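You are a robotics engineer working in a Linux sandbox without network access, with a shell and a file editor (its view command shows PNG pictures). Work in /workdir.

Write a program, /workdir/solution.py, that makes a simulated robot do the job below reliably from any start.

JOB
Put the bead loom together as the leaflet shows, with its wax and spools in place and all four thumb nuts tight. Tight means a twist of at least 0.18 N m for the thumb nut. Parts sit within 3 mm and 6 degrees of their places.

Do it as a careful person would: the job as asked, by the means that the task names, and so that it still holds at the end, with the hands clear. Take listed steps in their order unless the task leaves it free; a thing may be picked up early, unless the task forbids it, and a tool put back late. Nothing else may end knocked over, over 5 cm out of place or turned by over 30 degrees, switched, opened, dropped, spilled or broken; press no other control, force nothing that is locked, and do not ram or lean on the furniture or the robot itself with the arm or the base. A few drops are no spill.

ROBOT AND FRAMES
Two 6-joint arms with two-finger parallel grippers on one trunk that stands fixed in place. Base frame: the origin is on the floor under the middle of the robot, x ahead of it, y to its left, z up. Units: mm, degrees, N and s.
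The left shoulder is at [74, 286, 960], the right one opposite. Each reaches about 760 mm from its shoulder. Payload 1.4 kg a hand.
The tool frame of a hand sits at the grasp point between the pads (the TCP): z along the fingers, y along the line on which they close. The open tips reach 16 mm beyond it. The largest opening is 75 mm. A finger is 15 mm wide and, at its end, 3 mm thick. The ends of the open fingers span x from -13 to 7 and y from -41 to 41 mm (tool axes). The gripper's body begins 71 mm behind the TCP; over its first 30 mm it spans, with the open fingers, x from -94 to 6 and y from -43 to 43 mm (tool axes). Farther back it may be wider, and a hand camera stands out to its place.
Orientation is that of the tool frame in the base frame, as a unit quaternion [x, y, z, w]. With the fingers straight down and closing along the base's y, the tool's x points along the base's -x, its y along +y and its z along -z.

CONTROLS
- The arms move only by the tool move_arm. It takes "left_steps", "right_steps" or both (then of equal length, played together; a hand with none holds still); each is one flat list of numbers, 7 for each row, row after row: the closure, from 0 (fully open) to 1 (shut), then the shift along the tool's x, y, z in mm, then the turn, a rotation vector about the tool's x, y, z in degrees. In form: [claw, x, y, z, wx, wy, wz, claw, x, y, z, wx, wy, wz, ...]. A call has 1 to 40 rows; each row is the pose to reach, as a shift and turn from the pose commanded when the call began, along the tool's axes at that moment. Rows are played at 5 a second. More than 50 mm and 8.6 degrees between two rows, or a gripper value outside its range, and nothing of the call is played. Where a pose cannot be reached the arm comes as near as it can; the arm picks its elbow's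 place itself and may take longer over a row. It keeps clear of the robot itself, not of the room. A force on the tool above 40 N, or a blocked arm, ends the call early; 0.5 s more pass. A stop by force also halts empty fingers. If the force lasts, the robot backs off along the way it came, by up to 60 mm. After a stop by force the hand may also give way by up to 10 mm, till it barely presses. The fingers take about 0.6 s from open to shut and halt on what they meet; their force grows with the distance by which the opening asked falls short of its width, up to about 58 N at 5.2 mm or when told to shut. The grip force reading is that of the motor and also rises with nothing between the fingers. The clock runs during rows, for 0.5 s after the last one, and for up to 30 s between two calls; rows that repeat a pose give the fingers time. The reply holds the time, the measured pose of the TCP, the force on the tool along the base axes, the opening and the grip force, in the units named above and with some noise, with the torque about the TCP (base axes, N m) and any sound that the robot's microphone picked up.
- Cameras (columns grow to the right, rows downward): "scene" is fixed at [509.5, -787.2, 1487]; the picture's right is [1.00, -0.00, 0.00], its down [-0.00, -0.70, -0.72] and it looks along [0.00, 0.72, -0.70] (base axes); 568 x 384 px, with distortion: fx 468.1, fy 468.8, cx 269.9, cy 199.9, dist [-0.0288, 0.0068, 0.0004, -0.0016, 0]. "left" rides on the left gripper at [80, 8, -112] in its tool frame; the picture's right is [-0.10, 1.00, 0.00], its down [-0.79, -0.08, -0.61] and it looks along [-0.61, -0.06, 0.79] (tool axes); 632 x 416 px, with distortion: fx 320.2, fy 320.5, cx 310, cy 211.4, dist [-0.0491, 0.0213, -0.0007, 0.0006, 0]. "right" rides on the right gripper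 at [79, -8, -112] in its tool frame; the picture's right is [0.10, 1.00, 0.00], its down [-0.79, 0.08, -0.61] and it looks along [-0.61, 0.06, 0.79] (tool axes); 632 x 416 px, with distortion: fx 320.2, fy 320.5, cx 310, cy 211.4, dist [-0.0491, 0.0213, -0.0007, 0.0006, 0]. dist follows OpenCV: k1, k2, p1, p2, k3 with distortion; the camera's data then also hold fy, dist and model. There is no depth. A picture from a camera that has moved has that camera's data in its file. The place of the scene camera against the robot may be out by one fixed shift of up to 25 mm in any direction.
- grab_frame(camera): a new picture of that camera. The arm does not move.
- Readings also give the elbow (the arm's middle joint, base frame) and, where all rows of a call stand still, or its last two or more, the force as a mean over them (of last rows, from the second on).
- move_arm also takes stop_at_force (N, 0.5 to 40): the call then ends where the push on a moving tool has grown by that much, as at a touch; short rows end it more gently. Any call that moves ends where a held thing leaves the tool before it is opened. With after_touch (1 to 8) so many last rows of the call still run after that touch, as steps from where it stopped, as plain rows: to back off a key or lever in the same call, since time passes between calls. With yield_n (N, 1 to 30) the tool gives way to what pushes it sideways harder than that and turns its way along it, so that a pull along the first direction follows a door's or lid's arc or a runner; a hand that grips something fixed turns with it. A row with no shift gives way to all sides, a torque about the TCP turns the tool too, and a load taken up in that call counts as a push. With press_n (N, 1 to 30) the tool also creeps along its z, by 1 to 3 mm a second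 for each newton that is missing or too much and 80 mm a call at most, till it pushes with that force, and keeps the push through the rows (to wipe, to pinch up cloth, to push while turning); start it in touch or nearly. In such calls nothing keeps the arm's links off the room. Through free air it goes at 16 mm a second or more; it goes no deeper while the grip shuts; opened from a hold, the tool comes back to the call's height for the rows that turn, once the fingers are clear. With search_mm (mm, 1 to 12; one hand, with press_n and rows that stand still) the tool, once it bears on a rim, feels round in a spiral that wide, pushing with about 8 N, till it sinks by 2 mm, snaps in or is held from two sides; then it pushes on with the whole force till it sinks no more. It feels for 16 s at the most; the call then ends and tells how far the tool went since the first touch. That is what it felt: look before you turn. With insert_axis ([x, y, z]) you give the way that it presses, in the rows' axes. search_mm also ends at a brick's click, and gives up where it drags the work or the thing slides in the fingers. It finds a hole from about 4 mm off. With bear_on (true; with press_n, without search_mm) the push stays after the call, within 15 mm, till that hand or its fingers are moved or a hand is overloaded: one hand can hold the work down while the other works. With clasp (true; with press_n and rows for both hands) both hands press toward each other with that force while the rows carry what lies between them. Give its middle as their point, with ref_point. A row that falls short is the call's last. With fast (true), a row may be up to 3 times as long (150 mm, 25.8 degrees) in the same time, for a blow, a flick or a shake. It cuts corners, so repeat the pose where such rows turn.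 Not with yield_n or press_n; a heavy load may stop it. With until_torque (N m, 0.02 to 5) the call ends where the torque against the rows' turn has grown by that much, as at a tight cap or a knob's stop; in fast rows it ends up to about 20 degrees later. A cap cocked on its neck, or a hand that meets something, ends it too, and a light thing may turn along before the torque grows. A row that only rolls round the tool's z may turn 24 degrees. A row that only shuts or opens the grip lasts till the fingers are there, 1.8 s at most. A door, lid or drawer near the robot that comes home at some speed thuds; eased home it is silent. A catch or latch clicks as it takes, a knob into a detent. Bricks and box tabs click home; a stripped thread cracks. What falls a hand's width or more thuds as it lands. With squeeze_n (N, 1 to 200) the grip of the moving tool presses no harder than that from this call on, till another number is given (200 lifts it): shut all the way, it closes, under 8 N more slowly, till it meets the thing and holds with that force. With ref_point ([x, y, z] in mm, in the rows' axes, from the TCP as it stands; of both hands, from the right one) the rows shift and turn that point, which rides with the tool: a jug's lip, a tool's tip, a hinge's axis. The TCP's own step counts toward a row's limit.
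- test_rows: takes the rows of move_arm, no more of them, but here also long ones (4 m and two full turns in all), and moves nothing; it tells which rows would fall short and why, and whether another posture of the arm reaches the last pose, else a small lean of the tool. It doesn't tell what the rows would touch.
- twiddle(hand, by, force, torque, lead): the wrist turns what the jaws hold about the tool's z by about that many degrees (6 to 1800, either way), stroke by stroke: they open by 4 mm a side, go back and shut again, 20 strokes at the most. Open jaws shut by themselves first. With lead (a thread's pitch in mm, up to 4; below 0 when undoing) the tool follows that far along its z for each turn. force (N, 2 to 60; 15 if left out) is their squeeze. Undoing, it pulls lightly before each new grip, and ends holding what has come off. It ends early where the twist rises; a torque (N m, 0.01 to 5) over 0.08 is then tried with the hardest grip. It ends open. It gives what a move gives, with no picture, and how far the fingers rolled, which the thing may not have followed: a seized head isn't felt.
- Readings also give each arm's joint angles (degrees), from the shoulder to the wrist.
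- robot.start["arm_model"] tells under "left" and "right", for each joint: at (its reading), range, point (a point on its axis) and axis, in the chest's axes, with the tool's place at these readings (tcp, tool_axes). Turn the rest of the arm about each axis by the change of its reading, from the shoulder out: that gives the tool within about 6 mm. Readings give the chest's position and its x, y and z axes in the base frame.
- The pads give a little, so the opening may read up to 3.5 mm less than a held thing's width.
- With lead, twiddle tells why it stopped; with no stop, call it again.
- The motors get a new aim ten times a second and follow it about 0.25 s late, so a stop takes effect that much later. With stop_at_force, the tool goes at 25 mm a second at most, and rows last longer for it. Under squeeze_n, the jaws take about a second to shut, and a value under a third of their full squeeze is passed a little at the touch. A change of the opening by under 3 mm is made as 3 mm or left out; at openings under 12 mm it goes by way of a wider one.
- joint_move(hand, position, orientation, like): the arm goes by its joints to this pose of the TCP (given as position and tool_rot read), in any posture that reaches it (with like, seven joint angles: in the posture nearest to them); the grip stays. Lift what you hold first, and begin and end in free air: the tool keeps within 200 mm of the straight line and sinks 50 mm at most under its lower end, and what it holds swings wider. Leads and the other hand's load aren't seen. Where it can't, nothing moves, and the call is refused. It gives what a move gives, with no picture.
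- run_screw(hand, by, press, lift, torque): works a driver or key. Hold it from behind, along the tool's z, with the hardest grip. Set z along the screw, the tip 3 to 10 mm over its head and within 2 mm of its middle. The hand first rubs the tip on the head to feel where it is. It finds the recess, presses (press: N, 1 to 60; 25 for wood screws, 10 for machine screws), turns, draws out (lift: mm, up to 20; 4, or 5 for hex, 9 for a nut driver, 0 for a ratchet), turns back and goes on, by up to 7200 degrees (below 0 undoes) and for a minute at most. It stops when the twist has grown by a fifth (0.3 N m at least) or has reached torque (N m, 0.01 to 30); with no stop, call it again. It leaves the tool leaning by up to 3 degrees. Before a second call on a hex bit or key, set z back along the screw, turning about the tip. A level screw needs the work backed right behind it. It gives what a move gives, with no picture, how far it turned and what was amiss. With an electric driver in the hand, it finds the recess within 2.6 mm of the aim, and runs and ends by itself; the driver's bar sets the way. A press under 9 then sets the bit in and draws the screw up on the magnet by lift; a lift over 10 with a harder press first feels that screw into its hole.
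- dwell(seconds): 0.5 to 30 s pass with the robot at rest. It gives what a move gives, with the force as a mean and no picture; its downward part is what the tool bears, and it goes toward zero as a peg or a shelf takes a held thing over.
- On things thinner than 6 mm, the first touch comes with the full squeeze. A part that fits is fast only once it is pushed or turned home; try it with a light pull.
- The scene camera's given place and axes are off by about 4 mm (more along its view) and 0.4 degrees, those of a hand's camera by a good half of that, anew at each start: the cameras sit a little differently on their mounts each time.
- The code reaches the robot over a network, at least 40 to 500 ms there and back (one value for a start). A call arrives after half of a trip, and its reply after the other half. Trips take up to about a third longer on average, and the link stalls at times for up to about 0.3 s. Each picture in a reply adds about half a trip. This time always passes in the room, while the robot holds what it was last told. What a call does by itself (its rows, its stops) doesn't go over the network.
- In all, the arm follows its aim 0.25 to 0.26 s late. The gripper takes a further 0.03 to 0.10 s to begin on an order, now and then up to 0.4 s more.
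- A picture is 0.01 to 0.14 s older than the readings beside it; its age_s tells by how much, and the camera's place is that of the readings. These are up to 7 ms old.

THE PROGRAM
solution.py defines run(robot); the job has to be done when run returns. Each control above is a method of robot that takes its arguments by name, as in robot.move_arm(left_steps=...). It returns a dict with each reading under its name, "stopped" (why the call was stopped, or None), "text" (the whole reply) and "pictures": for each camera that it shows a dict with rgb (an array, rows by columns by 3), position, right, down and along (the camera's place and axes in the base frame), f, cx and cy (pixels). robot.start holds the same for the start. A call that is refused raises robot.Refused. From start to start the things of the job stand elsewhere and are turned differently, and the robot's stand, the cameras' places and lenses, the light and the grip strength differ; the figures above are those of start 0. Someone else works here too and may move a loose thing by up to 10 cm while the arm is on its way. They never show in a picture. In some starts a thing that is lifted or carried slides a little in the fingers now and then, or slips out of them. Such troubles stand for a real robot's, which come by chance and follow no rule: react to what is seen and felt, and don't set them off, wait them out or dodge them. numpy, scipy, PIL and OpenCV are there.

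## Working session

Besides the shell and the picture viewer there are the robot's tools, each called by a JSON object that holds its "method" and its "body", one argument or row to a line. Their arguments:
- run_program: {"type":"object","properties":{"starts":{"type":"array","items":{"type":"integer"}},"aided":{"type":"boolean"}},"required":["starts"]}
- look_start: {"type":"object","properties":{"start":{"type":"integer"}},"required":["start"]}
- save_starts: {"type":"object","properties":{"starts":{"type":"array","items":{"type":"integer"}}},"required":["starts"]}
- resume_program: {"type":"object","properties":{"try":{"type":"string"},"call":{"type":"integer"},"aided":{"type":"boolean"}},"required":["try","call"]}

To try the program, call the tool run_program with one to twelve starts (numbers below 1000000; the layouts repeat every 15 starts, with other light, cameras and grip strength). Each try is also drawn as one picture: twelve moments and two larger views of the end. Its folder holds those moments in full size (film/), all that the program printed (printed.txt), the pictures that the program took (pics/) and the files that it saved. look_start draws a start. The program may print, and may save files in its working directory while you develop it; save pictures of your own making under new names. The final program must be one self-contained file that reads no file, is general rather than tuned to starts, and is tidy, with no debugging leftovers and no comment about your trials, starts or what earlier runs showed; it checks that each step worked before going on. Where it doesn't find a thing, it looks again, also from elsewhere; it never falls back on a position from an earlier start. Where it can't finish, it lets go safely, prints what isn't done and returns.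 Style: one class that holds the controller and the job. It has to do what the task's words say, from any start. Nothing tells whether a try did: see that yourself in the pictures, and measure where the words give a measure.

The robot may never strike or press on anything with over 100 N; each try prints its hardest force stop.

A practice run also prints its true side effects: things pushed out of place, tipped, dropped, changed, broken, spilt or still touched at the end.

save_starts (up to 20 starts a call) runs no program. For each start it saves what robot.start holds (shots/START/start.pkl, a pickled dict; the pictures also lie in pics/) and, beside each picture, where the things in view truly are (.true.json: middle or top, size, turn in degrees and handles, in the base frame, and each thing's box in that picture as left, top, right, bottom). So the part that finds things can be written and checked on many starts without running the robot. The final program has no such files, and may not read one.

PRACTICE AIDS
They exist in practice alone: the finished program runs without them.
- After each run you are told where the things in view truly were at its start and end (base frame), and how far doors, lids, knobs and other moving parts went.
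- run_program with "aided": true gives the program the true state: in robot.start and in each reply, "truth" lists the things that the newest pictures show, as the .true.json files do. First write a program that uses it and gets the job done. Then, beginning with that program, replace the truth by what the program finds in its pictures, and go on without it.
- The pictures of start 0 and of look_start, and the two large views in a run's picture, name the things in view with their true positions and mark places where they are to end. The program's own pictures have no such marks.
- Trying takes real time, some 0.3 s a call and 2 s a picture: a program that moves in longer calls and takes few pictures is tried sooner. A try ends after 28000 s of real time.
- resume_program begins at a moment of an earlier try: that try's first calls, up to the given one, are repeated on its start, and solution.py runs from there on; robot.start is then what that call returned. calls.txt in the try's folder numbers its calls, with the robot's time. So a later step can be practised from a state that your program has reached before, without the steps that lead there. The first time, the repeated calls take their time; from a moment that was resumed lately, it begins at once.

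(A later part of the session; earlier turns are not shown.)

```bash
cd /workdir; cat src/50_planning.py
```

```text
# ------------------------------------------------------------------------------------- planning

CELL, MAP_CORNER, MAP_SHAPE = 2.0, np.array([-200.0, -1000.0]), (650, 1000)
MARGINS = (2.0, 4.0, 7.0, 14.0, 30.0)
RELAY_COST, STROKE_STEP, NUT_OPENING, EASY_ELBOW, RUN_UP = 9.0, 4.0, 38.0, 52.0, 110.0


def cells(points):
    index = np.round((points[..., :2] - MAP_CORNER) / CELL).astype(int)
    return np.clip(index[..., 0], 0, MAP_SHAPE[0] - 1), np.clip(index[..., 1], 0, MAP_SHAPE[1] - 1)


def open_floor(world):
    """Points on the floor between which no wall stands: round the table, the platform and where the hands began."""
    table = GROUND[cv2.erode(world.bare.astype(np.uint8), np.ones((3, 3), np.uint8), borderValue=0) > 0]
    points = np.vstack([table, PLATFORM_TOP, *(carry(read, hand_points(SHUT)) for read in world.first_read.values())])
    corners = points[cv2.convexHull(points[:, :2].astype(np.float32), returnPoints=False)]
    return (corners * [1, 1, 0] + ring(np.zeros(3), Z, 30, 8)[0]).reshape(-1, 3)


def relief(world, without=(), extra=()):
    """The height at each spot of walls, robot and the parts that stand still."""
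    hulls = [open_floor(world), PLATFORM_TOP, *extra]
    for part in world.parts:
        if not part.known or part.parent in HANDS or any(part is other for other in without):
            continue
        at = where(world, part)
        if part.kind == "leaflet":
            slope = np.tan(np.radians(LEAFLET_SLOPE))
            hulls += [carry(at, box_corners([-215, y, 0], [215, 200, min((y + 8) * slope, 270)]))
                      for y in range(-4, 150, 4)]
        else:
            hulls += hulls_at(part.model, at)
    heights = np.full(MAP_SHAPE, 3000, np.float32)
    for hull in sorted(hulls, key=lambda hull: hull[:, 2].max()):
        outline = np.round((hull[:, 1::-1] - MAP_CORNER[::-1]) / CELL * 8).astype(np.int32)
        cv2.fillConvexPoly(heights, cv2.convexHull(outline), float(hull[:, 2].max()), shift=3)
    return heights


def height_maps(world, without=(), extra=()):
    """How high a point has to stay over each spot to keep each of the margins."""
    heights = relief(world, without, extra)
    return np.array([np.maximum(widened(heights, int(margin / CELL)) + 0.7 * margin, TABLE + 1) for margin in MARGINS])


def hand_points(opening):
    """Points all over the fingers, the gripper's body, the wrist and the camera, in the tool frame."""
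    points = [skin([-94, -44, -101], [6, 44, -71], 9), skin([72, -20, -130], [94, 20, -106], 12),
              skin([-10, -6, -135], [72, 6, -120], 12)]
    points += [ring(np.array([-44.0, 0, z]), Z, 33 if z > -230 else 62, 16)[0] for z in range(-110, -270, -14)]
    for z in np.r_[16:-5:-4, -10:-72:-7]:
        back, thickness = (np.interp(-z, -FINGER[:, 0], FINGER[:, i]) for i in (1, 2))
        outline = skin([back, 0, -1], [FINGER_FRONT, thickness, 1], 7)
        outline = np.unique(outline * [1, 1, 0], axis=0) + [0, opening / 2, z]
        points += [outline, outline * [1, -1, 1]]
    return np.vstack(points)


HAND_OUTLINE = hand_points(45.0)[::3]


def part_points(model):
    return skin(model.corners.min(axis=0), model.corners.max(axis=0), 7)


def room(maps, poses, points):
    """For each pose, how many of the margins all the points keep."""
    kept = []
    for some in np.array_split(poses, 1 + len(poses) // 300):
        placed = carry(some, points)
        rows, columns = cells(placed)
        kept.append(sum((placed[..., 2] > layer[rows, columns]).all(axis=-1).astype(int) for layer in maps))
    return np.concatenate(kept)


def reading_for(world, hand, goals, rounds=4):
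    """What the arm has to read for its tool to be truly at the goals."""
    reads = goals
    for _ in range(rounds):
        reads = reads @ inverse(true_tool(world.arms[hand], world.mean[SLOTS[hand]], reads)) @ goals
    return reads


def body_gap(arm, reads):
    """The room to spare between the hand and the platform, and between its camera and the arm's column."""
    points, camera = carry(reads, HAND_OUTLINE), carry(reads, [87.0, 0.0, -118.0])
    column = np.array([[*arm.base[:2], PLATFORM[1, 2]], [*arm.base[:2], 1000.0]])
    return np.minimum(np.linalg.norm(points - np.clip(points, *PLATFORM), axis=-1).min(axis=-1) - 19,
                      np.linalg.norm(camera - np.clip(camera, *column), axis=-1) - 88)


def slack_at(world, hand, goals):
    """How far an arm keeps from its limits (degrees or mm) at true poses, both as it stands and as it reads."""
    arm, reads = world.arms[hand], reading_for(world, hand, goals, 2)
    return np.minimum(joints_for(arm, np.array([goals, reads]))[1].min(axis=0), body_gap(arm, reads))


def effort(world, hand, maps, tools, points, lift):
    """How hard it is to come down by lift to each tool pose.

    It is infinite if out of reach or in the way of things, and higher where something has gone wrong before.
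    """
    flat = tools.reshape(-1, 4, 4)
    joints, slack = joints_for(world.arms[hand], flat)
    costs, near = np.full(len(flat), np.inf), np.flatnonzero(slack > 2)
    if len(near):
        slack[near] = slack_at(world, hand, np.array([flat[near], shift(lift * Z) @ flat[near]])).min(axis=0)
        near = np.flatnonzero(slack > 2)
    if len(near):
        stretch = np.maximum(EASY_ELBOW - joints[near, 2], 0) / 14
        costs[near] = np.array([np.inf, 4, 1.2, 0.3, 0, 0])[room(maps, flat[near], points)] + 8 / slack[near] + stretch
    for mishap in [tool for owner, tool in world.mishaps if owner == hand]:
        alike = np.einsum("nij,ij->n", flat[:, :3, :3], mishap[:3, :3]) > 2.85
        costs += 1.5 * (alike & (apart(flat, mishap) < 25))
    return costs.reshape(tools.shape[:-2])


def hold_on(model):
    """Where a part is gripped: its width, its top, how deep the fingers go, and places along it with their costs."""
    if model.fall:
        length, width, bottom, top = SHAPES[model.kind].body
        body, height = carry(model.lie, box_corners([-length, -width, bottom], [length, width, top])), model.body[3]
        places = {0: 0} if length == width else {47: 0, -47: 0, 30: 4, -30: 4, 10: 8, -10: 8}
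        return np.ptp(body[:, 1]), height, height - max(body[:, 2].mean() - 6, 2.5), places
    return {"wax": (32.0, 20.0, 11.0, {0: 0}),
            "spool": (27.0, 39.3, 20.0, {0: 0}),
            "nut": (27.0, NUT_HEIGHT, 11.0, {0: 0}),
            "side": (18.3, SIDE_HEIGHT, 24.0, {0: 1, 22: 0, -22: 0.2, 45: 2, -45: 2}),
            "comb": (22.0, COMB_HEIGHT, 9.3, {0: 0, 14: 0.2, -14: 0.2, 28: 1, -28: 1, 44: 3, -44: 3}),
            "roller": (26.0, 13.0, 22.0, {0: 0, 10: 0.1, -10: 0.1, 20: 0.5, -20: 0.5, 30: 3, -30: 3})}[model.kind]


def grips_for(model):
    """The ways to hold a part: tool poses in its frame, the points between the pads, costs, and its width there."""
    width, top, usual, offsets = hold_on(model)
    leans, poses, pads, costs = (-34, -28, -20, -10, 0, 8, 14, 20, 26, 32, 38, 44, 50, 55), [], [], []
    flips, leans = ((0, 180), leans[:-1]) if model.fall else ([0], leans[2:])
    depths = (usual, usual - 5) if model.kind == "roller" else [usual]
    for flip, lean, offset, depth in product(flips, leans, offsets, depths):
        hole_in_sight = any(-62 < x - offset < np.interp(lean, (0, 14, 26), (42, 70, 150)) for x in (-STUD_X, STUD_X))
        pads.append([offset, 0, top - depth / 2])
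        poses.append(standing(offset, 0, flip, top - depth) @ fingertips(lean, min(depth / 2, 8)))
        costs.append((lean / 35) ** 2 + offsets[offset] + usual - depth)
        if model is SHAPES["side"] and not hole_in_sight:
            costs[-1] += 4
        if SHAPES[model.kind].round:
            costs[-1] += min(((min(model.fall, 90) - righting(model, poses[-1])) / 10) ** 2, 10)
    return Record(poses=np.array(poses), pads=np.array(pads), costs=np.array(costs), width=width)


def righting(model, tool):
    """By how many degrees the tool can turn a fallen round part up, before its camera or back meets the table."""
    lean = np.degrees(np.arctan2(tool[0, 2], -tool[2, 2]))
    return min((50 if tool[1, 1] > 0 else 34) - lean, model.fall) if model.fall and not model.spin else 0.0


def fingertips(lean, bite):
    """The leaning tool with its lowest point at height zero, and its pads over the origin that far from their tips."""
    tool = pointing(0, lean)
    sunk = carry(tool, [[FINGER_FRONT - 0.5, 0, 16], [-7, 0, 16]])[:, 2].min()
    return shift([-carry(tool, [-3, 0, 16 - bite])[0], 0, -sunk]) @ tool


def way_out(tool):
    """The direction in which the open fingers rise past what lies between them."""
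    return unit(Z - tool[:3, 1] * tool[2, 1])


def same_as(model):
    """The turns that leave a part looking the same."""
    if model.round:
        return turn(Z, np.arange(0, 360, 12.0))
    flips = turn(Z, [0.0] if model.fall and model.kind != "spool" else [0.0, 180.0])
    return (flips[:, None] @ turn(X, np.arange(-40, 41, 10.0))).reshape(-1, 4, 4) if model.kind == "roller" else flips


def approaches(model, width):
    """The ways to meet a part, as (turn, opening, cost): squarely, or askew so that the fingers set it straight."""
    ways = [(np.eye(4), width + 18, 0.0), (np.eye(4), width + 11, 6.0)]
    for sign in (-1, 1):
        if model is SHAPES["side"]:
            ways += [(turn(X, sign * angle), width + 18 + angle / 2, (angle / 11) ** 2) for angle in (8, 16, 23, 30)]
        if model.kind == "comb":
            ways += [(turn(Z, sign * angle), min(width + 18 + 0.8 * angle, FULL_OPENING), angle / 8)
                     for angle in (15, 30, 42, 52)]
    return ways


def taking(world, hand, model, at, maps, maps_without):
    """For each grip on a part at this pose: the least cost to take it so, the tool's pose in its frame, the opening."""
    grips, alike = grips_for(model), same_as(model)[:, None]
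    costs, tools, openings = [], [], []
    for askew, opening, cost in approaches(model, grips.width):
        swung = alike @ shift(grips.pads) @ askew @ shift(-grips.pads)
        efforts = effort(world, hand, maps, at @ swung @ grips.poses, hand_points(opening), 25) + cost
        efforts += 4 * alike[..., 2, 1] ** 2
        if askew[1, 1] < 1:
            free = room(maps_without, (shift(6 * Z) @ at @ swung).reshape(-1, 4, 4), part_points(model))
            efforts += np.array([8, 3, 1, 0, 0, 0])[free.reshape(efforts.shape)]
        costs += list(efforts)
        tools += list(swung @ grips.poses)
        openings += [opening] * len(alike)
    best, each = np.argmin(costs, axis=0), np.arange(len(grips.poses))
    return Record(costs=np.array(costs)[best, each] + grips.costs, tools=np.array(tools)[best, each],
                  openings=np.array(openings)[best])


def putting(world, hand, model, at, maps, lift):
    """For each grip: the least cost to set a part down at this pose, and the tool's pose in that frame.

    A hand that leans far sees a nut and its stud edge on, so it can hardly centre the one on the other.
    """
    grips = grips_for(model)
    tools = same_as(model)[:, None] @ grips.poses
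    efforts = effort(world, hand, maps, at @ tools, hand_points(grips.width + 7), lift) + 4 * tools[..., 2, 1] ** 2
    if model.kind == "nut" and at[2, 3] > TABLE + SIDE_HEIGHT:
        efforts += 8 * (tilt(tools) > 35)
    return Record(costs=efforts.min(axis=0), tools=tools[efforts.argmin(axis=0), np.arange(len(grips.poses))])


def strokes_for(world, maps, seat):
    """The hand and the longest clockwise run of tool poses, relative to a nut on this seat, with which to turn it."""
    angles, best = -np.arange(0, 720, STROKE_STEP), Record(worth=0, hand=None, tools=[])
    for hand in HANDS:
        for lean in (0, 10, 20, 28, 36, 44):
            tools = turn(Z, angles) @ shift((NUT_HEIGHT - 7.5) * Z) @ fingertips(lean, 8.5)
            fine = effort(world, hand, maps, seat @ tools, hand_points(NUT_OPENING), 8) < 6.1
            fine &= joints_for(world.arms[hand], seat @ tools)[0][:, 2] > EASY_ELBOW
            for first in np.flatnonzero(fine[1:] & ~fine[:-1]) + 1:
                stroke = tools[first:first + np.argmin(np.append(fine[first:], False))]
                if len(stroke) * (1 - lean / 100) > best.worth:
                    best = Record(worth=len(stroke) * (1 - lean / 100), hand=hand, tools=stroke)
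    return best


def seats(kind):
    """Where parts of this kind belong, in the bed's frame."""
    both, sides_top = (-1, 1), BED_TOP + SIDE_HEIGHT
    return {"wax": [standing(0, 0, 0, BED_TOP)], "spool": [standing(i * PEG_X, 0, 0, BED_TOP) for i in both],
            "side": [standing(0, j * STUD_Y, 0, BED_TOP) for j in both],
            "roller": [standing(i * NOTCH_X, 0, 90, BED_TOP + NOTCH_FLOOR + AXLE_RADIUS) for i in both],
            "comb": [standing(i * STUD_X, 0, 90, sides_top) for i in both],
            "nut": [standing(i * STUD_X, j * STUD_Y, 0, sides_top + COMB_HEIGHT + NUT_TRAVEL)
                    for i in both for j in both]}[kind]


REST_SLOTS = [shift([0, side * REST_AXLE_X, REST_AXLE_HEIGHT]) for side in (-1, 1)]
# How far above its seat a part first meets what guides it there.
ENTRY = dict(wax=RING_TOP - BED_TOP, spool=PEG_TOP - BED_TOP, side=STUD_TOP - BED_TOP,
             roller=SIDE_HEIGHT - NOTCH_FLOOR + 8, comb=STUD_TOP - BED_TOP - SIDE_HEIGHT,
             nut=STUD_TOP - BED_TOP - SIDE_HEIGHT - COMB_HEIGHT - NUT_TRAVEL)


def vacant(world, kind, parent, places):
    """Those places on a parent at which no part of this kind sits."""
    taken = [part.base for part in world.fitted + world.parts if part.kind == kind and part.parent is parent]
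    return [place for place in places if all(apart(place, other) > 10 for other in taken)]


def free_seats(world, kind):
    return vacant(world, kind, world.bed, seats(kind))


def free_spots(world, model, maps, count):
    """Some level poses on the table where it has been seen bare, and where nothing stands near such a part."""
    draws = np.random.default_rng(0)
    x, y, yaw = draws.uniform([230, -480, 0], [560, 480, 180], (1500, 3)).T
    spots = shift(np.c_[x, y, np.full(len(x), TABLE)]) @ turn(Z, yaw)
    index = np.round((carry(spots, model.around[0])[..., :2] - GROUND[0, 0, :2]) / 10).astype(int)
    inner = cv2.erode(world.bare.astype(np.uint8), np.ones((5, 5), np.uint8), borderValue=0) > 0
    spots = spots[inner[np.maximum(index[..., 0], 0), index[..., 1]].all(axis=1)]
    points = carry(shift(3 * Z) @ grounded(model.resting, part_points(model)), part_points(model))
    return spots[np.argsort(-room(maps, spots, points), kind="stable")[:count]] if len(spots) else spots


def cheapest(moves):
    return min(moves, key=lambda move: move.cost, default=Record(cost=np.inf))


def cheapest_move(part, takes, puts, parent, place):
    """The best hand and grip, given the costs of both hands at both ends."""
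    costs = np.array([takes[hand].costs + puts[hand].costs for hand in HANDS])
    side, grip = np.unravel_index(np.argmin(costs), costs.shape)
    take, put, grips = takes[HANDS[side]], puts[HANDS[side]], grips_for(part.model)
    return Record(cost=costs[side, grip], urgency=put.costs[grip], hand=HANDS[side], part=part, parent=parent,
                  place=place, take=take.tools[grip], opening=take.openings[grip], grip=grips.poses[grip],
                  put=put.tools[grip], width=grips.width, takes=takes, puts=puts)


def relays(world, move, maps):
    """The moves that set a part on a free spot, from where another grip or the other hand can take it on."""
    model = move.part.model
    for spot in free_spots(world, model, maps, 40) @ model.resting:
        downs = {hand: putting(world, hand, model, spot, maps, 25) for hand in HANDS}
        relay = cheapest_move(move.part, move.takes, downs, None, spot)
        relay.cost += 4 + min((downs[hand].costs + grips_for(model).costs + move.puts[hand].costs).min()
                              for hand in HANDS)
        yield relay


def hooks(half, top, flat):
    """Poses of the shut fingers that draw a part along, and what each costs.

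    They stand just outside its face that lies this far along x: low down or, if it is just higher than the bed,
    near its top. As a last resort they stroke a flat part from above.
    """
    points, ways = hand_points(SHUT), []
    for yaw, skew, lean, roll in product((0, 90, 180, 270), (-20, 0, 20), (0, 20, 32, 44, 52, 58), (-90, 0, 90)):
        tool, cost = pointing(yaw + skew, lean, roll), (lean / 50) ** 2 + abs(skew) / 15
        tips = carry(tool, points[points[:, 2] > -20])
        for level in (4.5, top - 6) if BED_TOP + 7 < top < 35 else (4.5,):
            rise = level - tips[:, 2].min()
            low = tips[tips[:, 2] + rise < top + 3]
            ways.append((shift([half + 6 - low[:, 0].min(), -low[:, 1].mean(), rise]) @ tool, cost + (level > 5)))
        if flat:
            ways.append((shift((top - 6) * Z - tips[tips[:, 2] < tips[:, 2].min() + 1].mean(axis=0)) @ tool, cost + 30))
    return map(np.array, zip(*ways))


def drags(world, move, maps, at, depth):
    """The moves that shift a part along the table with the fingertips, so that it can be taken after so many."""
    model, foot = move.part.model, inverse(move.part.model.resting)
    (length, width, _), top = model.corners.max(axis=0), hold_on(model)[1] + model.resting[2, 3]
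    points, core = (carry(foot, skin([inset - length, inset - width, inset], [length - inset, width - inset, top], 7))
                    for inset in (3, min(width, 9)))
    for face, half in ((0, length), (90, width), (180, length), (270, width)):
        tools, strain = hooks(half, top, model.kind in ("side", "comb") and top < 35)
        tools = foot @ turn(Z, face) @ tools
        for distance in (55, 85, 115):
            way = at @ shift(np.linspace(0, -distance, 6)[:, None] * turn(Z, face)[:3, 0])
            if not room(maps, way, core).all():
                continue
            crowding = np.array([20, 9, 6, 3, 1, 0])[room(maps, way, points)].max()
            costs = np.array([effort(world, hand, maps, way[:, None] @ tools, hand_points(SHUT), 20).max(axis=0)
                              for hand in HANDS])
            side, best = np.unravel_index(np.argmin(costs + strain), costs.shape)
            cost, place = 1 + costs[side, best] + strain[best] + crowding, way[-1]
            if np.isfinite(cost):
                takes = {hand: taking(world, hand, model, place, maps, maps) for hand in HANDS}
                onward = [cheapest_move(move.part, takes, move.puts, None, None)]
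                if onward[0].cost > RELAY_COST and depth > 1:
                    onward += drags(world, move, maps, place, depth - 1)
                yield Record(cost=cost + cheapest(onward).cost, hand=HANDS[side], part=move.part,
                             parent=None, place=place, take=tools[best], opening=SHUT, grip=None)


def plan_move(world, kind):
    """The next move for a loose part of this kind, a dropped one first.

    It goes to a seat or, if no grip serves at both ends, to a better spot.
    """
    loose = [part for part in world.parts if part.kind == kind and part.known and part.parent is not world.bed]
    stray, free, moves = [part for part in loose if part.dropped][:1], free_seats(world, kind), []
    maps, clear, bed = height_maps(world), height_maps(world, stray), where(world, world.bed)
    puts = [{hand: putting(world, hand, SHAPES[kind], bed @ seat, clear, ENTRY[kind] + 8) for hand in HANDS}
            for seat in free]
    for part in stray or loose:
        without = height_maps(world, [part])
        takes = {hand: taking(world, hand, part.model, where(world, part), maps, without) for hand in HANDS}
        moves.append([cheapest_move(part, takes, put, world.bed, seat) for put, seat in zip(puts, free)])
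    shares = [[row[seat] for row, seat in zip(moves, order)] for order in permutations(range(len(free)), len(moves))]
    share = min(shares, key=lambda share: sum(min(move.cost, 3 * RELAY_COST) for move in share))
    for move in sorted(share, key=lambda move: move.cost - 2 * min(move.urgency, RELAY_COST)):
        if move.cost > RELAY_COST:
            without = height_maps(world, [move.part])
            options, at = [move, *relays(world, move, without)], where(world, move.part)
            if kind == "comb" or stray or (kind != "roller" and np.isinf(cheapest(options).cost)):
                options += drags(world, move, without, at, 1)
                if cheapest(options).cost > RELAY_COST:
                    options += drags(world, move, without, at, 2)
            move = cheapest(options)
        if np.isfinite(move.cost):
            break
    return move


def plan_clearing(world):
    """A move that gets a nut or comb bar away from where the finished loom would wall it in, if there is any such."""
    bed, now = where(world, world.bed), height_maps(world)
    loom = [hull for kind in ENTRY for seat in seats(kind) for hull in hulls_at(SHAPES[kind], bed @ seat)]
    loose = [part for part in world.parts if part.kind in ENTRY and part.known]
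    later = height_maps(world, loose, loom)
    for part in loose:
        at = where(world, part)
        if part.kind in ("comb", "nut") and not part.model.fall and apart(at, bed) < 300:
            takes, walled = ({hand: taking(world, hand, part.model, at, maps, later) for hand in HANDS}
                             for maps in (now, later))
            if min(walled[hand].costs.min() for hand in HANDS) > 5 + min(takes[hand].costs.min() for hand in HANDS):
                puts = {hand: putting(world, hand, part.model, bed @ seats(part.kind)[0], now, 25) for hand in HANDS}
                moves = relays(world, Record(part=part, takes=takes, puts=puts), height_maps(world, [part], loom))
                move = cheapest(moves)
                return move if np.isfinite(move.cost) else None
    return None


def plan_pick(world, part):
    """The move that picks up a fallen part; with no room for that, it is dragged or, if round, gripped anyhow."""
    def pick(model):
        takes = {hand: taking(world, hand, model, at @ turn(Z, part.model.spin - model.spin), maps, without)
                 for hand in HANDS}
        puts = {hand: changed(take, costs=np.zeros_like(take.costs)) for hand, take in takes.items()}
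        return cheapest_move(changed(part, model=model), takes, puts, None, None)

    maps, without, at = height_maps(world), height_maps(world, [part]), where(world, part)
    moves = [pick(part.model)]
    if np.isinf(moves[0].cost):
        moves += drags(world, moves[0], without, at, 2)
        moves += [pick(tipped(SHAPES[part.kind], part.model.fall, spin))
                  for spin in range(15, 180, 15) if SHAPES[part.kind].round]
    move = cheapest(moves)
    if move.part.model is not part.model:
        set_part(world, part, None, at @ turn(Z, part.model.spin - move.part.model.spin), on_table(3.0, 3.0))
        part.model = move.part.model
    return changed(move, part=part)


def plan_set_down(world, hand, part):
    """The move that sets a held part on a free spot; a fallen round one is turned up as far as the hand can."""
    model, maps, tool = part.model, height_maps(world), seen_from(world, part, hand)
    width, resting, yaws = grips_for(model).width, model.resting, [0.0, 180.0]
    if SHAPES[part.kind].round:
        resting, yaws = turn(Y, -righting(model, tool)), np.arange(0, 360, 20.0)
    resting = grounded(resting, np.vstack([model.corners, carry(tool, hand_points(width + 9)) - 1.5 * resting[2, :3]]))
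    places = (free_spots(world, model, maps, 720 // len(yaws))[:, None] @ turn(Z, yaws) @ resting).reshape(-1, 4, 4)
    costs = effort(world, hand, maps, places @ tool, hand_points(width + 9), 25)
    costs += np.array([np.inf, 9, 6, 3, 1, 0])[room(maps, shift(3 * Z) @ places, model.corners)]
    costs += apart(places, where(world, part)) / 1000
    return cheapest(Record(cost=cost, hand=hand, part=part, parent=None, place=place, put=tool, width=width)
                    for cost, place in zip(costs, places))


def plan_pass(world, giver, part):
    """The move with which the other hand takes a fallen part by its top; the giver holds it at the move's place."""
    taker, model, maps, draws = other_hand(giver), SHAPES[part.kind], height_maps(world), np.random.default_rng(0)
    held, grips = seen_from(world, part, giver), grips_for(model)
    tools = (part.model.lie @ same_as(model)[:, None] @ grips.poses).reshape(-1, 4, 4)
    gaps = KDTree(carry(held, hand_points(world.opening[giver]))).query(carry(tools, HAND_OUTLINE))[0].min(axis=1)
    strain = np.resize(grips.costs, len(tools)) + np.where(gaps > 22, np.maximum(50 - gaps, 0) / 4, np.inf)
    chosen = np.argsort(strain)[:16]
    turns = Rotation.random(12000, random_state=0).as_matrix()
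    places = pose(turns, draws.uniform([300, -150, 880], [520, 150, 1100], (len(turns), 3)))
    slack = np.minimum(joints_for(world.arms[giver], places @ held)[1],
                       joints_for(world.arms[taker], places[:, None] @ tools[chosen])[1].max(axis=1))
    places = places[np.argsort(-slack)[:150]]
    takes = places[:, None] @ tools[chosen]
    loaded = np.vstack([hand_points(FULL_OPENING), carry(inverse(held), part_points(part.model))])
    costs = sum(effort(world, taker, maps, takes @ shift(-back * Z), HAND_OUTLINE, 0)
                + effort(world, giver, maps, places @ held @ shift(-back / 2 * Z), loaded, 0)[:, None]
                for back in (0, RUN_UP))
    costs += strain[chosen] + 1 + takes[..., 2, 2]
    place, tool = np.unravel_index(np.argmin(costs), costs.shape)
    return Record(cost=costs[place, tool], hand=taker, part=part, place=places[place], take=tools[chosen[tool]],
                  grip=grips.poses[chosen[tool] % len(grips.poses)], opening=grips.width + 24)


def alike_tools(model, in_hand):
    """The tool's poses in a place's frame that set a held part there."""
    alike = same_as(model)
    if model.round:
        alike = turn(Z, np.arange(0, 360, 2.0))
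    elif model.kind == "roller":
        alike = (turn(Z, [0.0, 180.0])[:, None] @ turn(X, np.arange(-90, 90, 2.0))).reshape(-1, 4, 4)
    return alike @ inverse(in_hand)


def departure(model, at, place):
    """How far a part is from a place: sideways, upwards and in degrees."""
    placed, axis = inverse(place) @ at, 2 if model.round else 0
    angle = np.degrees(np.arccos(min(abs(placed[axis, axis]), 1.0)))
    return apart(at, place), (at - place)[2, 3], angle if model.kind == "roller" else max(angle, tilt(placed))


def sits(world, part, seat):
    """Tells whether a part is home on this seat. The wax looks higher than it is if its sharp edge is up."""
    sideways, upwards, angle = departure(part.model, where(world, part), where(world, world.bed) @ seat)
    return not part.model.fall and sideways < 6 and -8 < upwards < (5 if part.kind == "wax" else 3) and angle < 6


def joint_path(arm, corners, step, turn_step):
    """Tool poses along straight lines in joint space, no farther apart than the steps."""
    path = []
    for first, last in zip(corners, corners[1:]):
        fine = forward(arm, np.linspace(first, last, 9))[0]
        ways = untwist(inverse(fine[:-1]) @ fine[1:])
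        count = 8 * max(np.linalg.norm(ways[:, :3], axis=1).max() / step,
                        np.linalg.norm(ways[:, 3:], axis=1).max() / turn_step)
        path.append(forward(arm, np.linspace(first, last, 2 + int(count))[1:])[0])
    return np.concatenate(path)


def route(world, hand, maps, points, start, goal):
    """The corners (joint angles) of a short and clear way between two poses as the arm reads them, or None."""
    arm, errors, draws = world.arms[hand], world.mean[SLOTS[hand]], np.random.default_rng(0)
    first, last = joints_for(arm, np.array([start, goal]))[0]
    ups = [np.array([0, -raised, 0, 0, 0, 0]) for raised in (0.0, 8.0, 18.0, 32.0)]
    ways = [[first, first + up, last + down, last] for up in ups for down in ups]
    for _ in range(40):
        tuck = draws.normal([0, -20, 15, 0, 0, 0], [4, 12, 20, 15, 10, 10])
        ways.append([first, first + ups[1], first + tuck, last + tuck, last + ups[1], last])
    best, lowest = None, np.inf
    for number, corners in enumerate(ways):
        corners = [corner for corner, before in zip(corners, [None] + corners)
                   if before is None or np.abs(corner - before).max() > 1e-6]
        if len(corners) < 2:
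            return [first, last]
        if number >= len(ups) ** 2 and lowest < 60:
            break
        inner = np.array(corners[1:-1]).reshape(-1, 6)
        inner = np.vstack([inner, true_joints(arm, errors, inner)]) if len(inner) else inner
        if ((inner < arm.limits[:, 0] + 1) | (inner > arm.limits[:, 1] - 1)).any():
            continue
        path = joint_path(arm, corners, 12.0, 4.0)
        if len(path) * 0.15 < lowest:
            tools = true_tool(arm, errors, path)
            rising = np.cumprod(np.diff(path[:, 2, 3], prepend=start[2, 3]) > 5) * (np.arange(len(path)) < 3)
            kept = np.maximum(room(maps, tools, points), rising)
            cost = len(path) * 0.15 + np.array([np.inf, 40, 12, 4, 1, 0])[kept].sum()
            cost += 4 * np.maximum(10 - body_gap(arm, path), 0).sum()
            if cost < lowest:
                best, lowest = corners, cost
    return best
```

```bash
cd /workdir; cat src/60_motion.py | head -330
```

```text
# ---------------------------------------------------------------------------------------- robot

STEPS = ("wax", "spool", "side", "roller", "comb", "nut")
ON_TABLE = [kind for kind in COUNTS if kind != "roller"]
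SQUEEZE = dict(wax=18.0, spool=22.0, side=50.0, roller=35.0, comb=40.0, nut=30.0)
NUT_SQUEEZE, SEATED_TORQUE, TIGHT_TORQUE, LAST_STROKE = 46.0, 0.24, 0.26, 56.0
# A dying shake of the joints, which leaves each in the middle of its friction.
SHAKE = np.outer([1, -0.8, 0.6, -0.45, 0.3, -0.15, 0], [0.5, 0.5, -0.6, 1, 1, 1])
# Where to try next when a part doesn't find its way in: along the pads and across them.
WANDER = np.array([[0, 0], [0, 0], [-2.2, 0], [2.2, 0], [0, 2], [0, -2], [-4.4, 0], [4.4, 0]])
# By how much a held part looks farther from the hand's camera than it is.
DEPTH_BIAS = dict(wax=0.6, spool=1.2, side=1.0, roller=0.0, comb=0.0, nut=0.35)
# How far a level hand would skid forwards as it presses down; a leaning one aims short by its share of that.
SKID = 1.5


class Setback(Exception):
    """A step didn't go as planned; it may be tried again."""


class Deadlock(Exception):
    """Trying again is of no use."""


class LoomBuilder:
    """Holds the controller and the job."""

    def __init__(self, robot):
        self.robot, self.reply = robot, robot.start
        self.world = new_world(robot.start)
        self.aims = dict(self.world.read)
        self.openings = dict.fromkeys(HANDS, FULL_OPENING)
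        self.searches = dict.fromkeys(COUNTS, 0)
        self.errand = (None, None)

    # ------------------------------------------------------------------------------------ moving

    def play(self, hand, aims, openings=None, **options):
        """Moves through poses as the arm reads them; tells whether it came through without a stop."""
        aims = np.array(aims).reshape(-1, 4, 4)
        openings = np.broadcast_to(self.openings[hand] if openings is None else openings, len(aims))
        while len(aims):
            rows = np.c_[1 - openings / FULL_OPENING, untwist(inverse(self.aims[hand]) @ aims)][:40]
            count = np.argmax(np.append(np.linalg.norm(rows[:, 4:], axis=1) > 165, True))
            self.reply = self.robot.move_arm(**{hand + "_steps": rows[:count].ravel().tolist()}, **options)
            note_readings(self.world, self.reply)
            self.aims[hand], self.openings[hand] = aims[count - 1], openings[count - 1]
            if self.reply["stopped"] or "out of reach" in self.reply["text"]:
                self.aims[hand] = self.world.read[hand]
                return False
            aims, openings = aims[count:], openings[count:]
        return True

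    def sweep(self, hand, aims, openings=None, **options):
        """Moves through poses as the arm reads them, where any stop is a setback."""
        if not self.play(hand, aims, openings, **options):
            raise Setback((self.reply["stopped"] or f"the {hand} hand fell short of its aim").split(";")[0])

    def grip(self, hand, opening, **options):
        self.play(hand, [self.aims[hand]] * 2, opening, **options)

    def grips(self, hand, part):
        """Tells whether the fingers stand as far apart as when they hold the part."""
        return abs(self.world.opening[hand] + 1 - hold_on(part.model)[0]) < 4.5

    def held(self, hand):
        return next((part for part in self.world.parts if part.known and part.parent == hand), None)

    def travel(self, hand, goal, opening=None, past=()):
        """Takes the tool through free air to a true pose, past what stands about and any further solids."""
        world, load, self.errand = self.world, self.held(hand), (hand, goal)
        opening = self.openings[hand] if opening is None else opening
        points = hand_points(max(opening, world.opening[hand]))
        if load:
            points = np.vstack([points, carry(seen_from(world, hand, load), part_points(load.model))])
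        maps = height_maps(world, extra=past)
        corners = route(world, hand, maps, points, self.aims[hand], reading_for(world, hand, goal))
        if corners is None:
            raise Setback("there is no clear way for the hand")
        legs = [joint_path(world.arms[hand], leg, 26.0 if load else 42.0, 8.0) for leg in zip(corners, corners[1:])]
        self.sweep(hand, np.concatenate([np.concatenate([leg, leg[-1:]]) for leg in legs])[:-1], opening)

    def slide(self, hand, goal, step=12.0, shake=0.0):
        """Takes the tool straight to a true pose, and shakes it there if asked."""
        arm, self.errand = self.world.arms[hand], (hand, goal)
        aims = blend(self.aims[hand], reading_for(self.world, hand, goal), step)
        if shake:
            aims = np.concatenate([aims, forward(arm, joints_for(arm, aims[-1])[0] + shake * SHAKE)[0]])
        self.sweep(hand, aims)

    def settle(self, hand, goal):
        """Brings the tool to rest at a true pose in free air; what it then lacks is made up for from here on."""
        for _ in range(3):
            self.slide(hand, goal, shake=1.0)
            miss = untwist(inverse(self.aims[hand]) @ self.world.read[hand])
            if np.linalg.norm(miss[:3]) > 4 and self.reply[hand + "_contact_force"][2] > 5:
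                raise Setback("the hand bears on something")
            self.aims[hand] = self.aims[hand] @ twist(0.7 * miss)
            if np.linalg.norm(miss[:3]) < 3.5 and np.linalg.norm(miss[3:]) < 1.2:
                return

    def reach(self, hand, goal, leeway=1.5):
        """Takes the tool straight down to a true pose; where friction holds it off, it comes down anew."""
        self.slide(hand, goal, 8.0)
        for allowed in (leeway, 2.8, 3.5):
            miss = goal[:3, 3] - where(self.world, hand)[:3, 3]
            if np.linalg.norm(miss) > allowed:
                self.play(hand, shift(np.clip(0.85 * miss, -6, 6) + np.outer([6, 6, 0], Z)) @ self.aims[hand])

    def above(self, hand, goal, height, way=Z):
        """The pose that far over the goal, or as far as the arm can."""
        raised = shift(np.linspace(0, height, 12)[:, None] * way / way[2]) @ goal
        slack = slack_at(self.world, hand, raised)
        fine = (slack > 1.5) & (np.minimum.accumulate(slack) > min(slack[0], 0) - 4)
        return raised[np.flatnonzero(fine).max(initial=0)]

    def stance(self, hand, swivel, radius, height, lean):
        """A pose in free air, swivelled outwards as far as walls allow; it leans more if the wrist needs that."""
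        world, yaws = self.world, (swivel - np.arange(0, 60, 5.0)) * (1 if hand == "left" else -1)
        spots = standing(*world.arms[hand].base[:2], yaws, height) @ shift(radius * X)
        tools = spots[:, None] @ pointing(0, lean + np.arange(0, 30, 2.0))
        tools = tools[:, np.argmax(slack_at(world, hand, tools[0]) > 3)]
        return tools[np.argmax(room(height_maps(world), tools, hand_points(FULL_OPENING)))]

    def park(self, hand, past=()):
        goal = self.stance(hand, 45, 250, 1000, 0)
        if np.linalg.norm((goal - where(self.world, hand))[:3, 3]) > 40:
            self.travel(hand, goal, past=past)

    def make_way_for(self, hand):
        self.park(other_hand(hand))

    # ------------------------------------------------------------------------------------ seeing

    def look(self, camera, kinds=(), picture=None):
        """Takes a picture, follows the known parts in it and looks for missed ones and those of the given kinds."""
        world = self.world
        view = prepare(world, picture or self.robot.grab_frame(camera=camera)["pictures"][camera], camera)
        if camera in world.unmounted and not self.held(camera) and fit_fingers(world, view, camera):
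            world.unmounted.remove(camera)
        follow_parts(world, view)
        missed = [part.kind for part in world.parts if part.known and part.parent is None and part.fit and part.misses]
        kinds = [kind for kind in {*kinds, *missed} if camera != "scene" or not SHAPES[kind].round]
        discover(world, view, kinds)
        for part in world.parts:
            if part.kind == "roller" and part.kind in kinds and part.misses and not part.known and camera != "scene":
                check_rest(world, view, part)
        map_table(world, view)
        return view

    def glance(self, hand, swivel, radius, height, kinds):
        self.make_way_for(hand)
        self.travel(hand, self.stance(hand, swivel, radius, height, -4), SHUT)
        self.look(hand, kinds)

    def look_over(self, kinds):
        """Looks at the whole table, with the arms out of the way."""
        for hand in HANDS:
            self.park(hand)
        self.look("scene", kinds)

    def survey(self):
        """Looks for the parts from over the table."""
        world = self.world
        for hand, swivels in (("left", (-45, -15, 20)), ("right", (-40, 0, 35))):
            for swivel in swivels:
                with suppress(Setback):
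                    self.glance(hand, swivel, 290, 975, ON_TABLE)
        self.look_over(ON_TABLE)
        for kind in ("bed", "rest"):
            self.search(kind, lambda: getattr(world, kind).known)
        with suppress(Setback):
            self.search("nut", lambda: all(part.known for part in world.parts if part.kind == "nut"))
        for roller, slot in zip([part for part in world.parts if part.kind == "roller"], REST_SLOTS):
            set_part(world, roller, world.rest, slot, [3, 0.7, 0.5, 0, 0.3, 0.5])

    def look_at(self, hand, point, roll, kinds, distance=310.0, lean=-12.0):
        """Looks past the fingers at a point; the hand leans more or keeps farther off if it has to."""
        world, choices = self.world, np.array(list(product(np.arange(lean, 46, 2.0), distance + np.arange(0, 91, 30))))
        leans, distances = choices[np.argsort(choices @ [1, 0.5], kind="stable")].T
        aims = world.mounts[hand][:3, 3] + distances[:, None] * unit(np.array([-0.35, 0.0, 1.0]))
        tools = shift(point) @ pointing(bearing(world.arms[hand], point), leans, roll) @ shift(-aims)
        clear = room(height_maps(world), tools, hand_points(SHUT)) == len(MARGINS)
        tools = tools[clear & (slack_at(world, hand, tools) > 6)]
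        if not len(tools):
            raise Setback("the hand can't get there to look")
        self.make_way_for(hand)
        self.travel(hand, tools[0], SHUT)
        return self.look(hand, kinds)

    def scan(self, hand, point, roll, kind):
        """Looks for a kind of part round a point; what may be a dropped one is looked at again from close by."""
        world, view = self.world, self.look_at(hand, point, roll, [kind])
        part = next((part for part in world.parts if part.kind == kind and part.dropped and not part.known), None)
        find = part and find_dropped(world, view, kind)
        for lean, share, swing in ((14, 1, 0), (-12, 0.7, 0), (0, 0, 60)) if find else ():
            with suppress(Setback):
                point, length = find.middle[:3, 3], find.model.body[0]
                broadside = wrap(2 * (bearing(world.arms[hand], point) + 90 - heading(find.middle))) / 2
                swing += share * (broadside if length > 30 else roll)
                view = self.look_at(hand, point, swing, [], 200 + length, lean)
                closer = find_dropped(world, view, kind)
                if closer and closer.sure:
                    return adopt(world, view, part, closer)
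                find = closer or find

    def search(self, kind, found):
        """Looks for a kind of part from one place after another, first where one was lost."""
        if found():
            return
        world, roll = self.world, (0, 50, -50)[self.searches[kind] % 3]
        unknown = [part for part in world.parts if part.kind == kind and not part.known]
        lost, table = [where(world, part)[:2, 3] for part in unknown if part.misses], GROUND[world.bare][:, :2]
        spots = [np.array([x, y]) for x in (300.0, 470.0, 640.0) for y in (-90, 90, -270, 270, -450, 450, -630, 630)]
        spots = [spot for spot in spots if np.count_nonzero(np.abs(table - spot).max(axis=1) < 90) > 12]
        if lost:
            spots = lost + sorted(spots, key=lambda spot: np.linalg.norm(spot - lost[0]))
        for number, spot in enumerate(spots):
            empty = [hand for hand in HANDS if not self.held(hand)]
            empty.sort(key=lambda hand: np.linalg.norm(world.arms[hand].base[:2] - spot))
            for hand in empty[:2 if number < 5 else 1]:
                with suppress(Setback):
                    self.scan(hand, np.append(spot, TABLE), roll, kind)
                if found():
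                    return
        self.searches[kind] += 1
        self.look_over([kind])
        if not found():
            count_as_dropped(world, kind)
            raise (Setback if self.searches[kind] < 3 else Deadlock)(f"a {kind} can't be found")

    def confirm_bed(self):
        """Tells whether the last picture showed the bed where it should be; if not, finds it anew."""
        bed = self.world.bed
        if not bed.fit or bed.fit.count < 80 or bed.fit.support > 0.36:
            return True
        lose(self.world, bed)
        self.look_over(["bed"])
        self.search("bed", lambda: bed.known)
        return False

    def watch_load(self, move):
        """Makes sure that the part is still in the hand, and measures how it sits there."""
        if not self.grips(move.hand, move.part):
            let_fall(self.world, move.part)
            raise Setback(f"the {move.part.kind} isn't in the hand")
        self.look(move.hand)

    # --------------------------------------------------------------------------- taking and placing

    def approach(self, move):
        """Brings the fingers down to the part, looking twice on the way; returns the pose that they were to take."""
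        world, hand, part = self.world, move.hand, move.part
        planned, clear = where(world, part) @ move.take, max(part.model.body[3], 14.0)
        way = way_out(planned) if part.kind == "roller" and move.grip is not None else Z
        self.make_way_for(hand)
        self.travel(hand, self.above(hand, planned, clear + 45, way), move.opening)
        for height in (clear + 8, None):
            loosen(world, part, on_table(2.0, 0.1 if part.model.round else 1.5))
            self.look(hand, [part.kind] if part.parent is None else [])
            if part.misses:
                lose(world, part)
                raise Setback(f"the {part.kind} isn't where it was")
            if part.model.round and part.fit and not (height or part.seen or part.dropped):
                let_fall(world, part)
                raise Setback(f"the {part.kind} doesn't seem to stand upright")
            goal = where(world, part) @ move.take
            change = untwist(inverse(planned) @ goal)
            if np.linalg.norm(change[:3]) > 15 or np.linalg.norm(change[3:]) > 8:
                raise Setback(f"the {part.kind} stands elsewhere")
            if height:
                self.settle(hand, self.above(hand, goal, height, way))
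        self.reach(hand, goal)
        return goal

    def drag(self, move):
        """Draws the part along the table and looks where it has got to."""
        world, hand, part = self.world, move.hand, move.part
        self.approach(move)
        lose(world, part, move.place)
        self.slide(hand, move.place @ move.take, 7.0)
        self.slide(hand, self.above(hand, move.place @ move.take, 50))
        self.search(part.kind, lambda: part.known)

    def seize(self, move, goal):
        """Shuts the fingers, which were to be at the goal, on the part."""
        world, hand, part = self.world, move.hand, move.part
        miss = untwist(inverse(where(world, hand)) @ goal) * [1, 0, 1, 0, 1, 0]
        self.grip(hand, 0.0, squeeze_n=SQUEEZE[part.kind])
        if part.dropped and not self.grips(hand, part):
            let_fall(world, part)
            raise Setback(f"the fingers have missed the {part.kind}")
        askew = abs(move.take[0, 1]) if part.kind == "comb" else 0.0
        set_part(world, part, hand, twist(miss) @ inverse(move.grip), [1.0 + 10 * askew, 0.5, 1.0, 1.5, 1.0, 1.0])
        part.dropped = False

    def take(self, move):
        """Grips the part and lifts it clear."""
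        self.seize(move, self.approach(move))
        self.lift(move.hand, move.part)
        self.watch_load(move)

    def lift(self, hand, part):
        """Raises a gripped part; one that reaches under the arms' platform is first drawn out sideways."""
        tool = where(self.world, hand)
        covered = PLATFORM_TOP[:, 0].max() + 12 - carry(where(self.world, part), part.model.corners)[:, 0].min()
        if covered > 0:
            across = tool[:3, 1] * [1, 1, 0] / tool[0, 1] if abs(tool[0, 1]) > 0.6 else X
            self.slide(hand, shift(18 * Z) @ tool, 6.0)
            tool = shift(covered * across) @ tool
            self.slide(hand, shift(18 * Z) @ tool, 8.0)
        self.slide(hand, self.above(hand, tool, max(part.model.body[3], 14.0) + 30), 10.0)

    def tool_for(self, move, height=0.0):
        """The tool's pose that holds the part, as it now sits in the hand, this far over its place."""
        world = self.world
        tools = alike_tools(move.part.model, seen_from(world, move.hand, move.part))
        tool = tools[np.argmax(np.einsum("nij,ij->n", tools[:, :3, :3], move.put[:3, :3]))]
        return shift(height * Z) @ where(world, move.parent) @ move.place @ tool

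    def departure(self, move):
        return departure(move.part.model, where(self.world, move.part), where(self.world, move.parent) @ move.place)

    def check_hold(self, move):
        """Makes sure that the hand can still set the part in its place, however it has slid in the fingers."""
        world, tool = self.world, self.tool_for(move)
        slid = untwist(inverse(where(world, move.parent) @ move.place @ move.put) @ tool)
        points = hand_points(move.width + 7)
```

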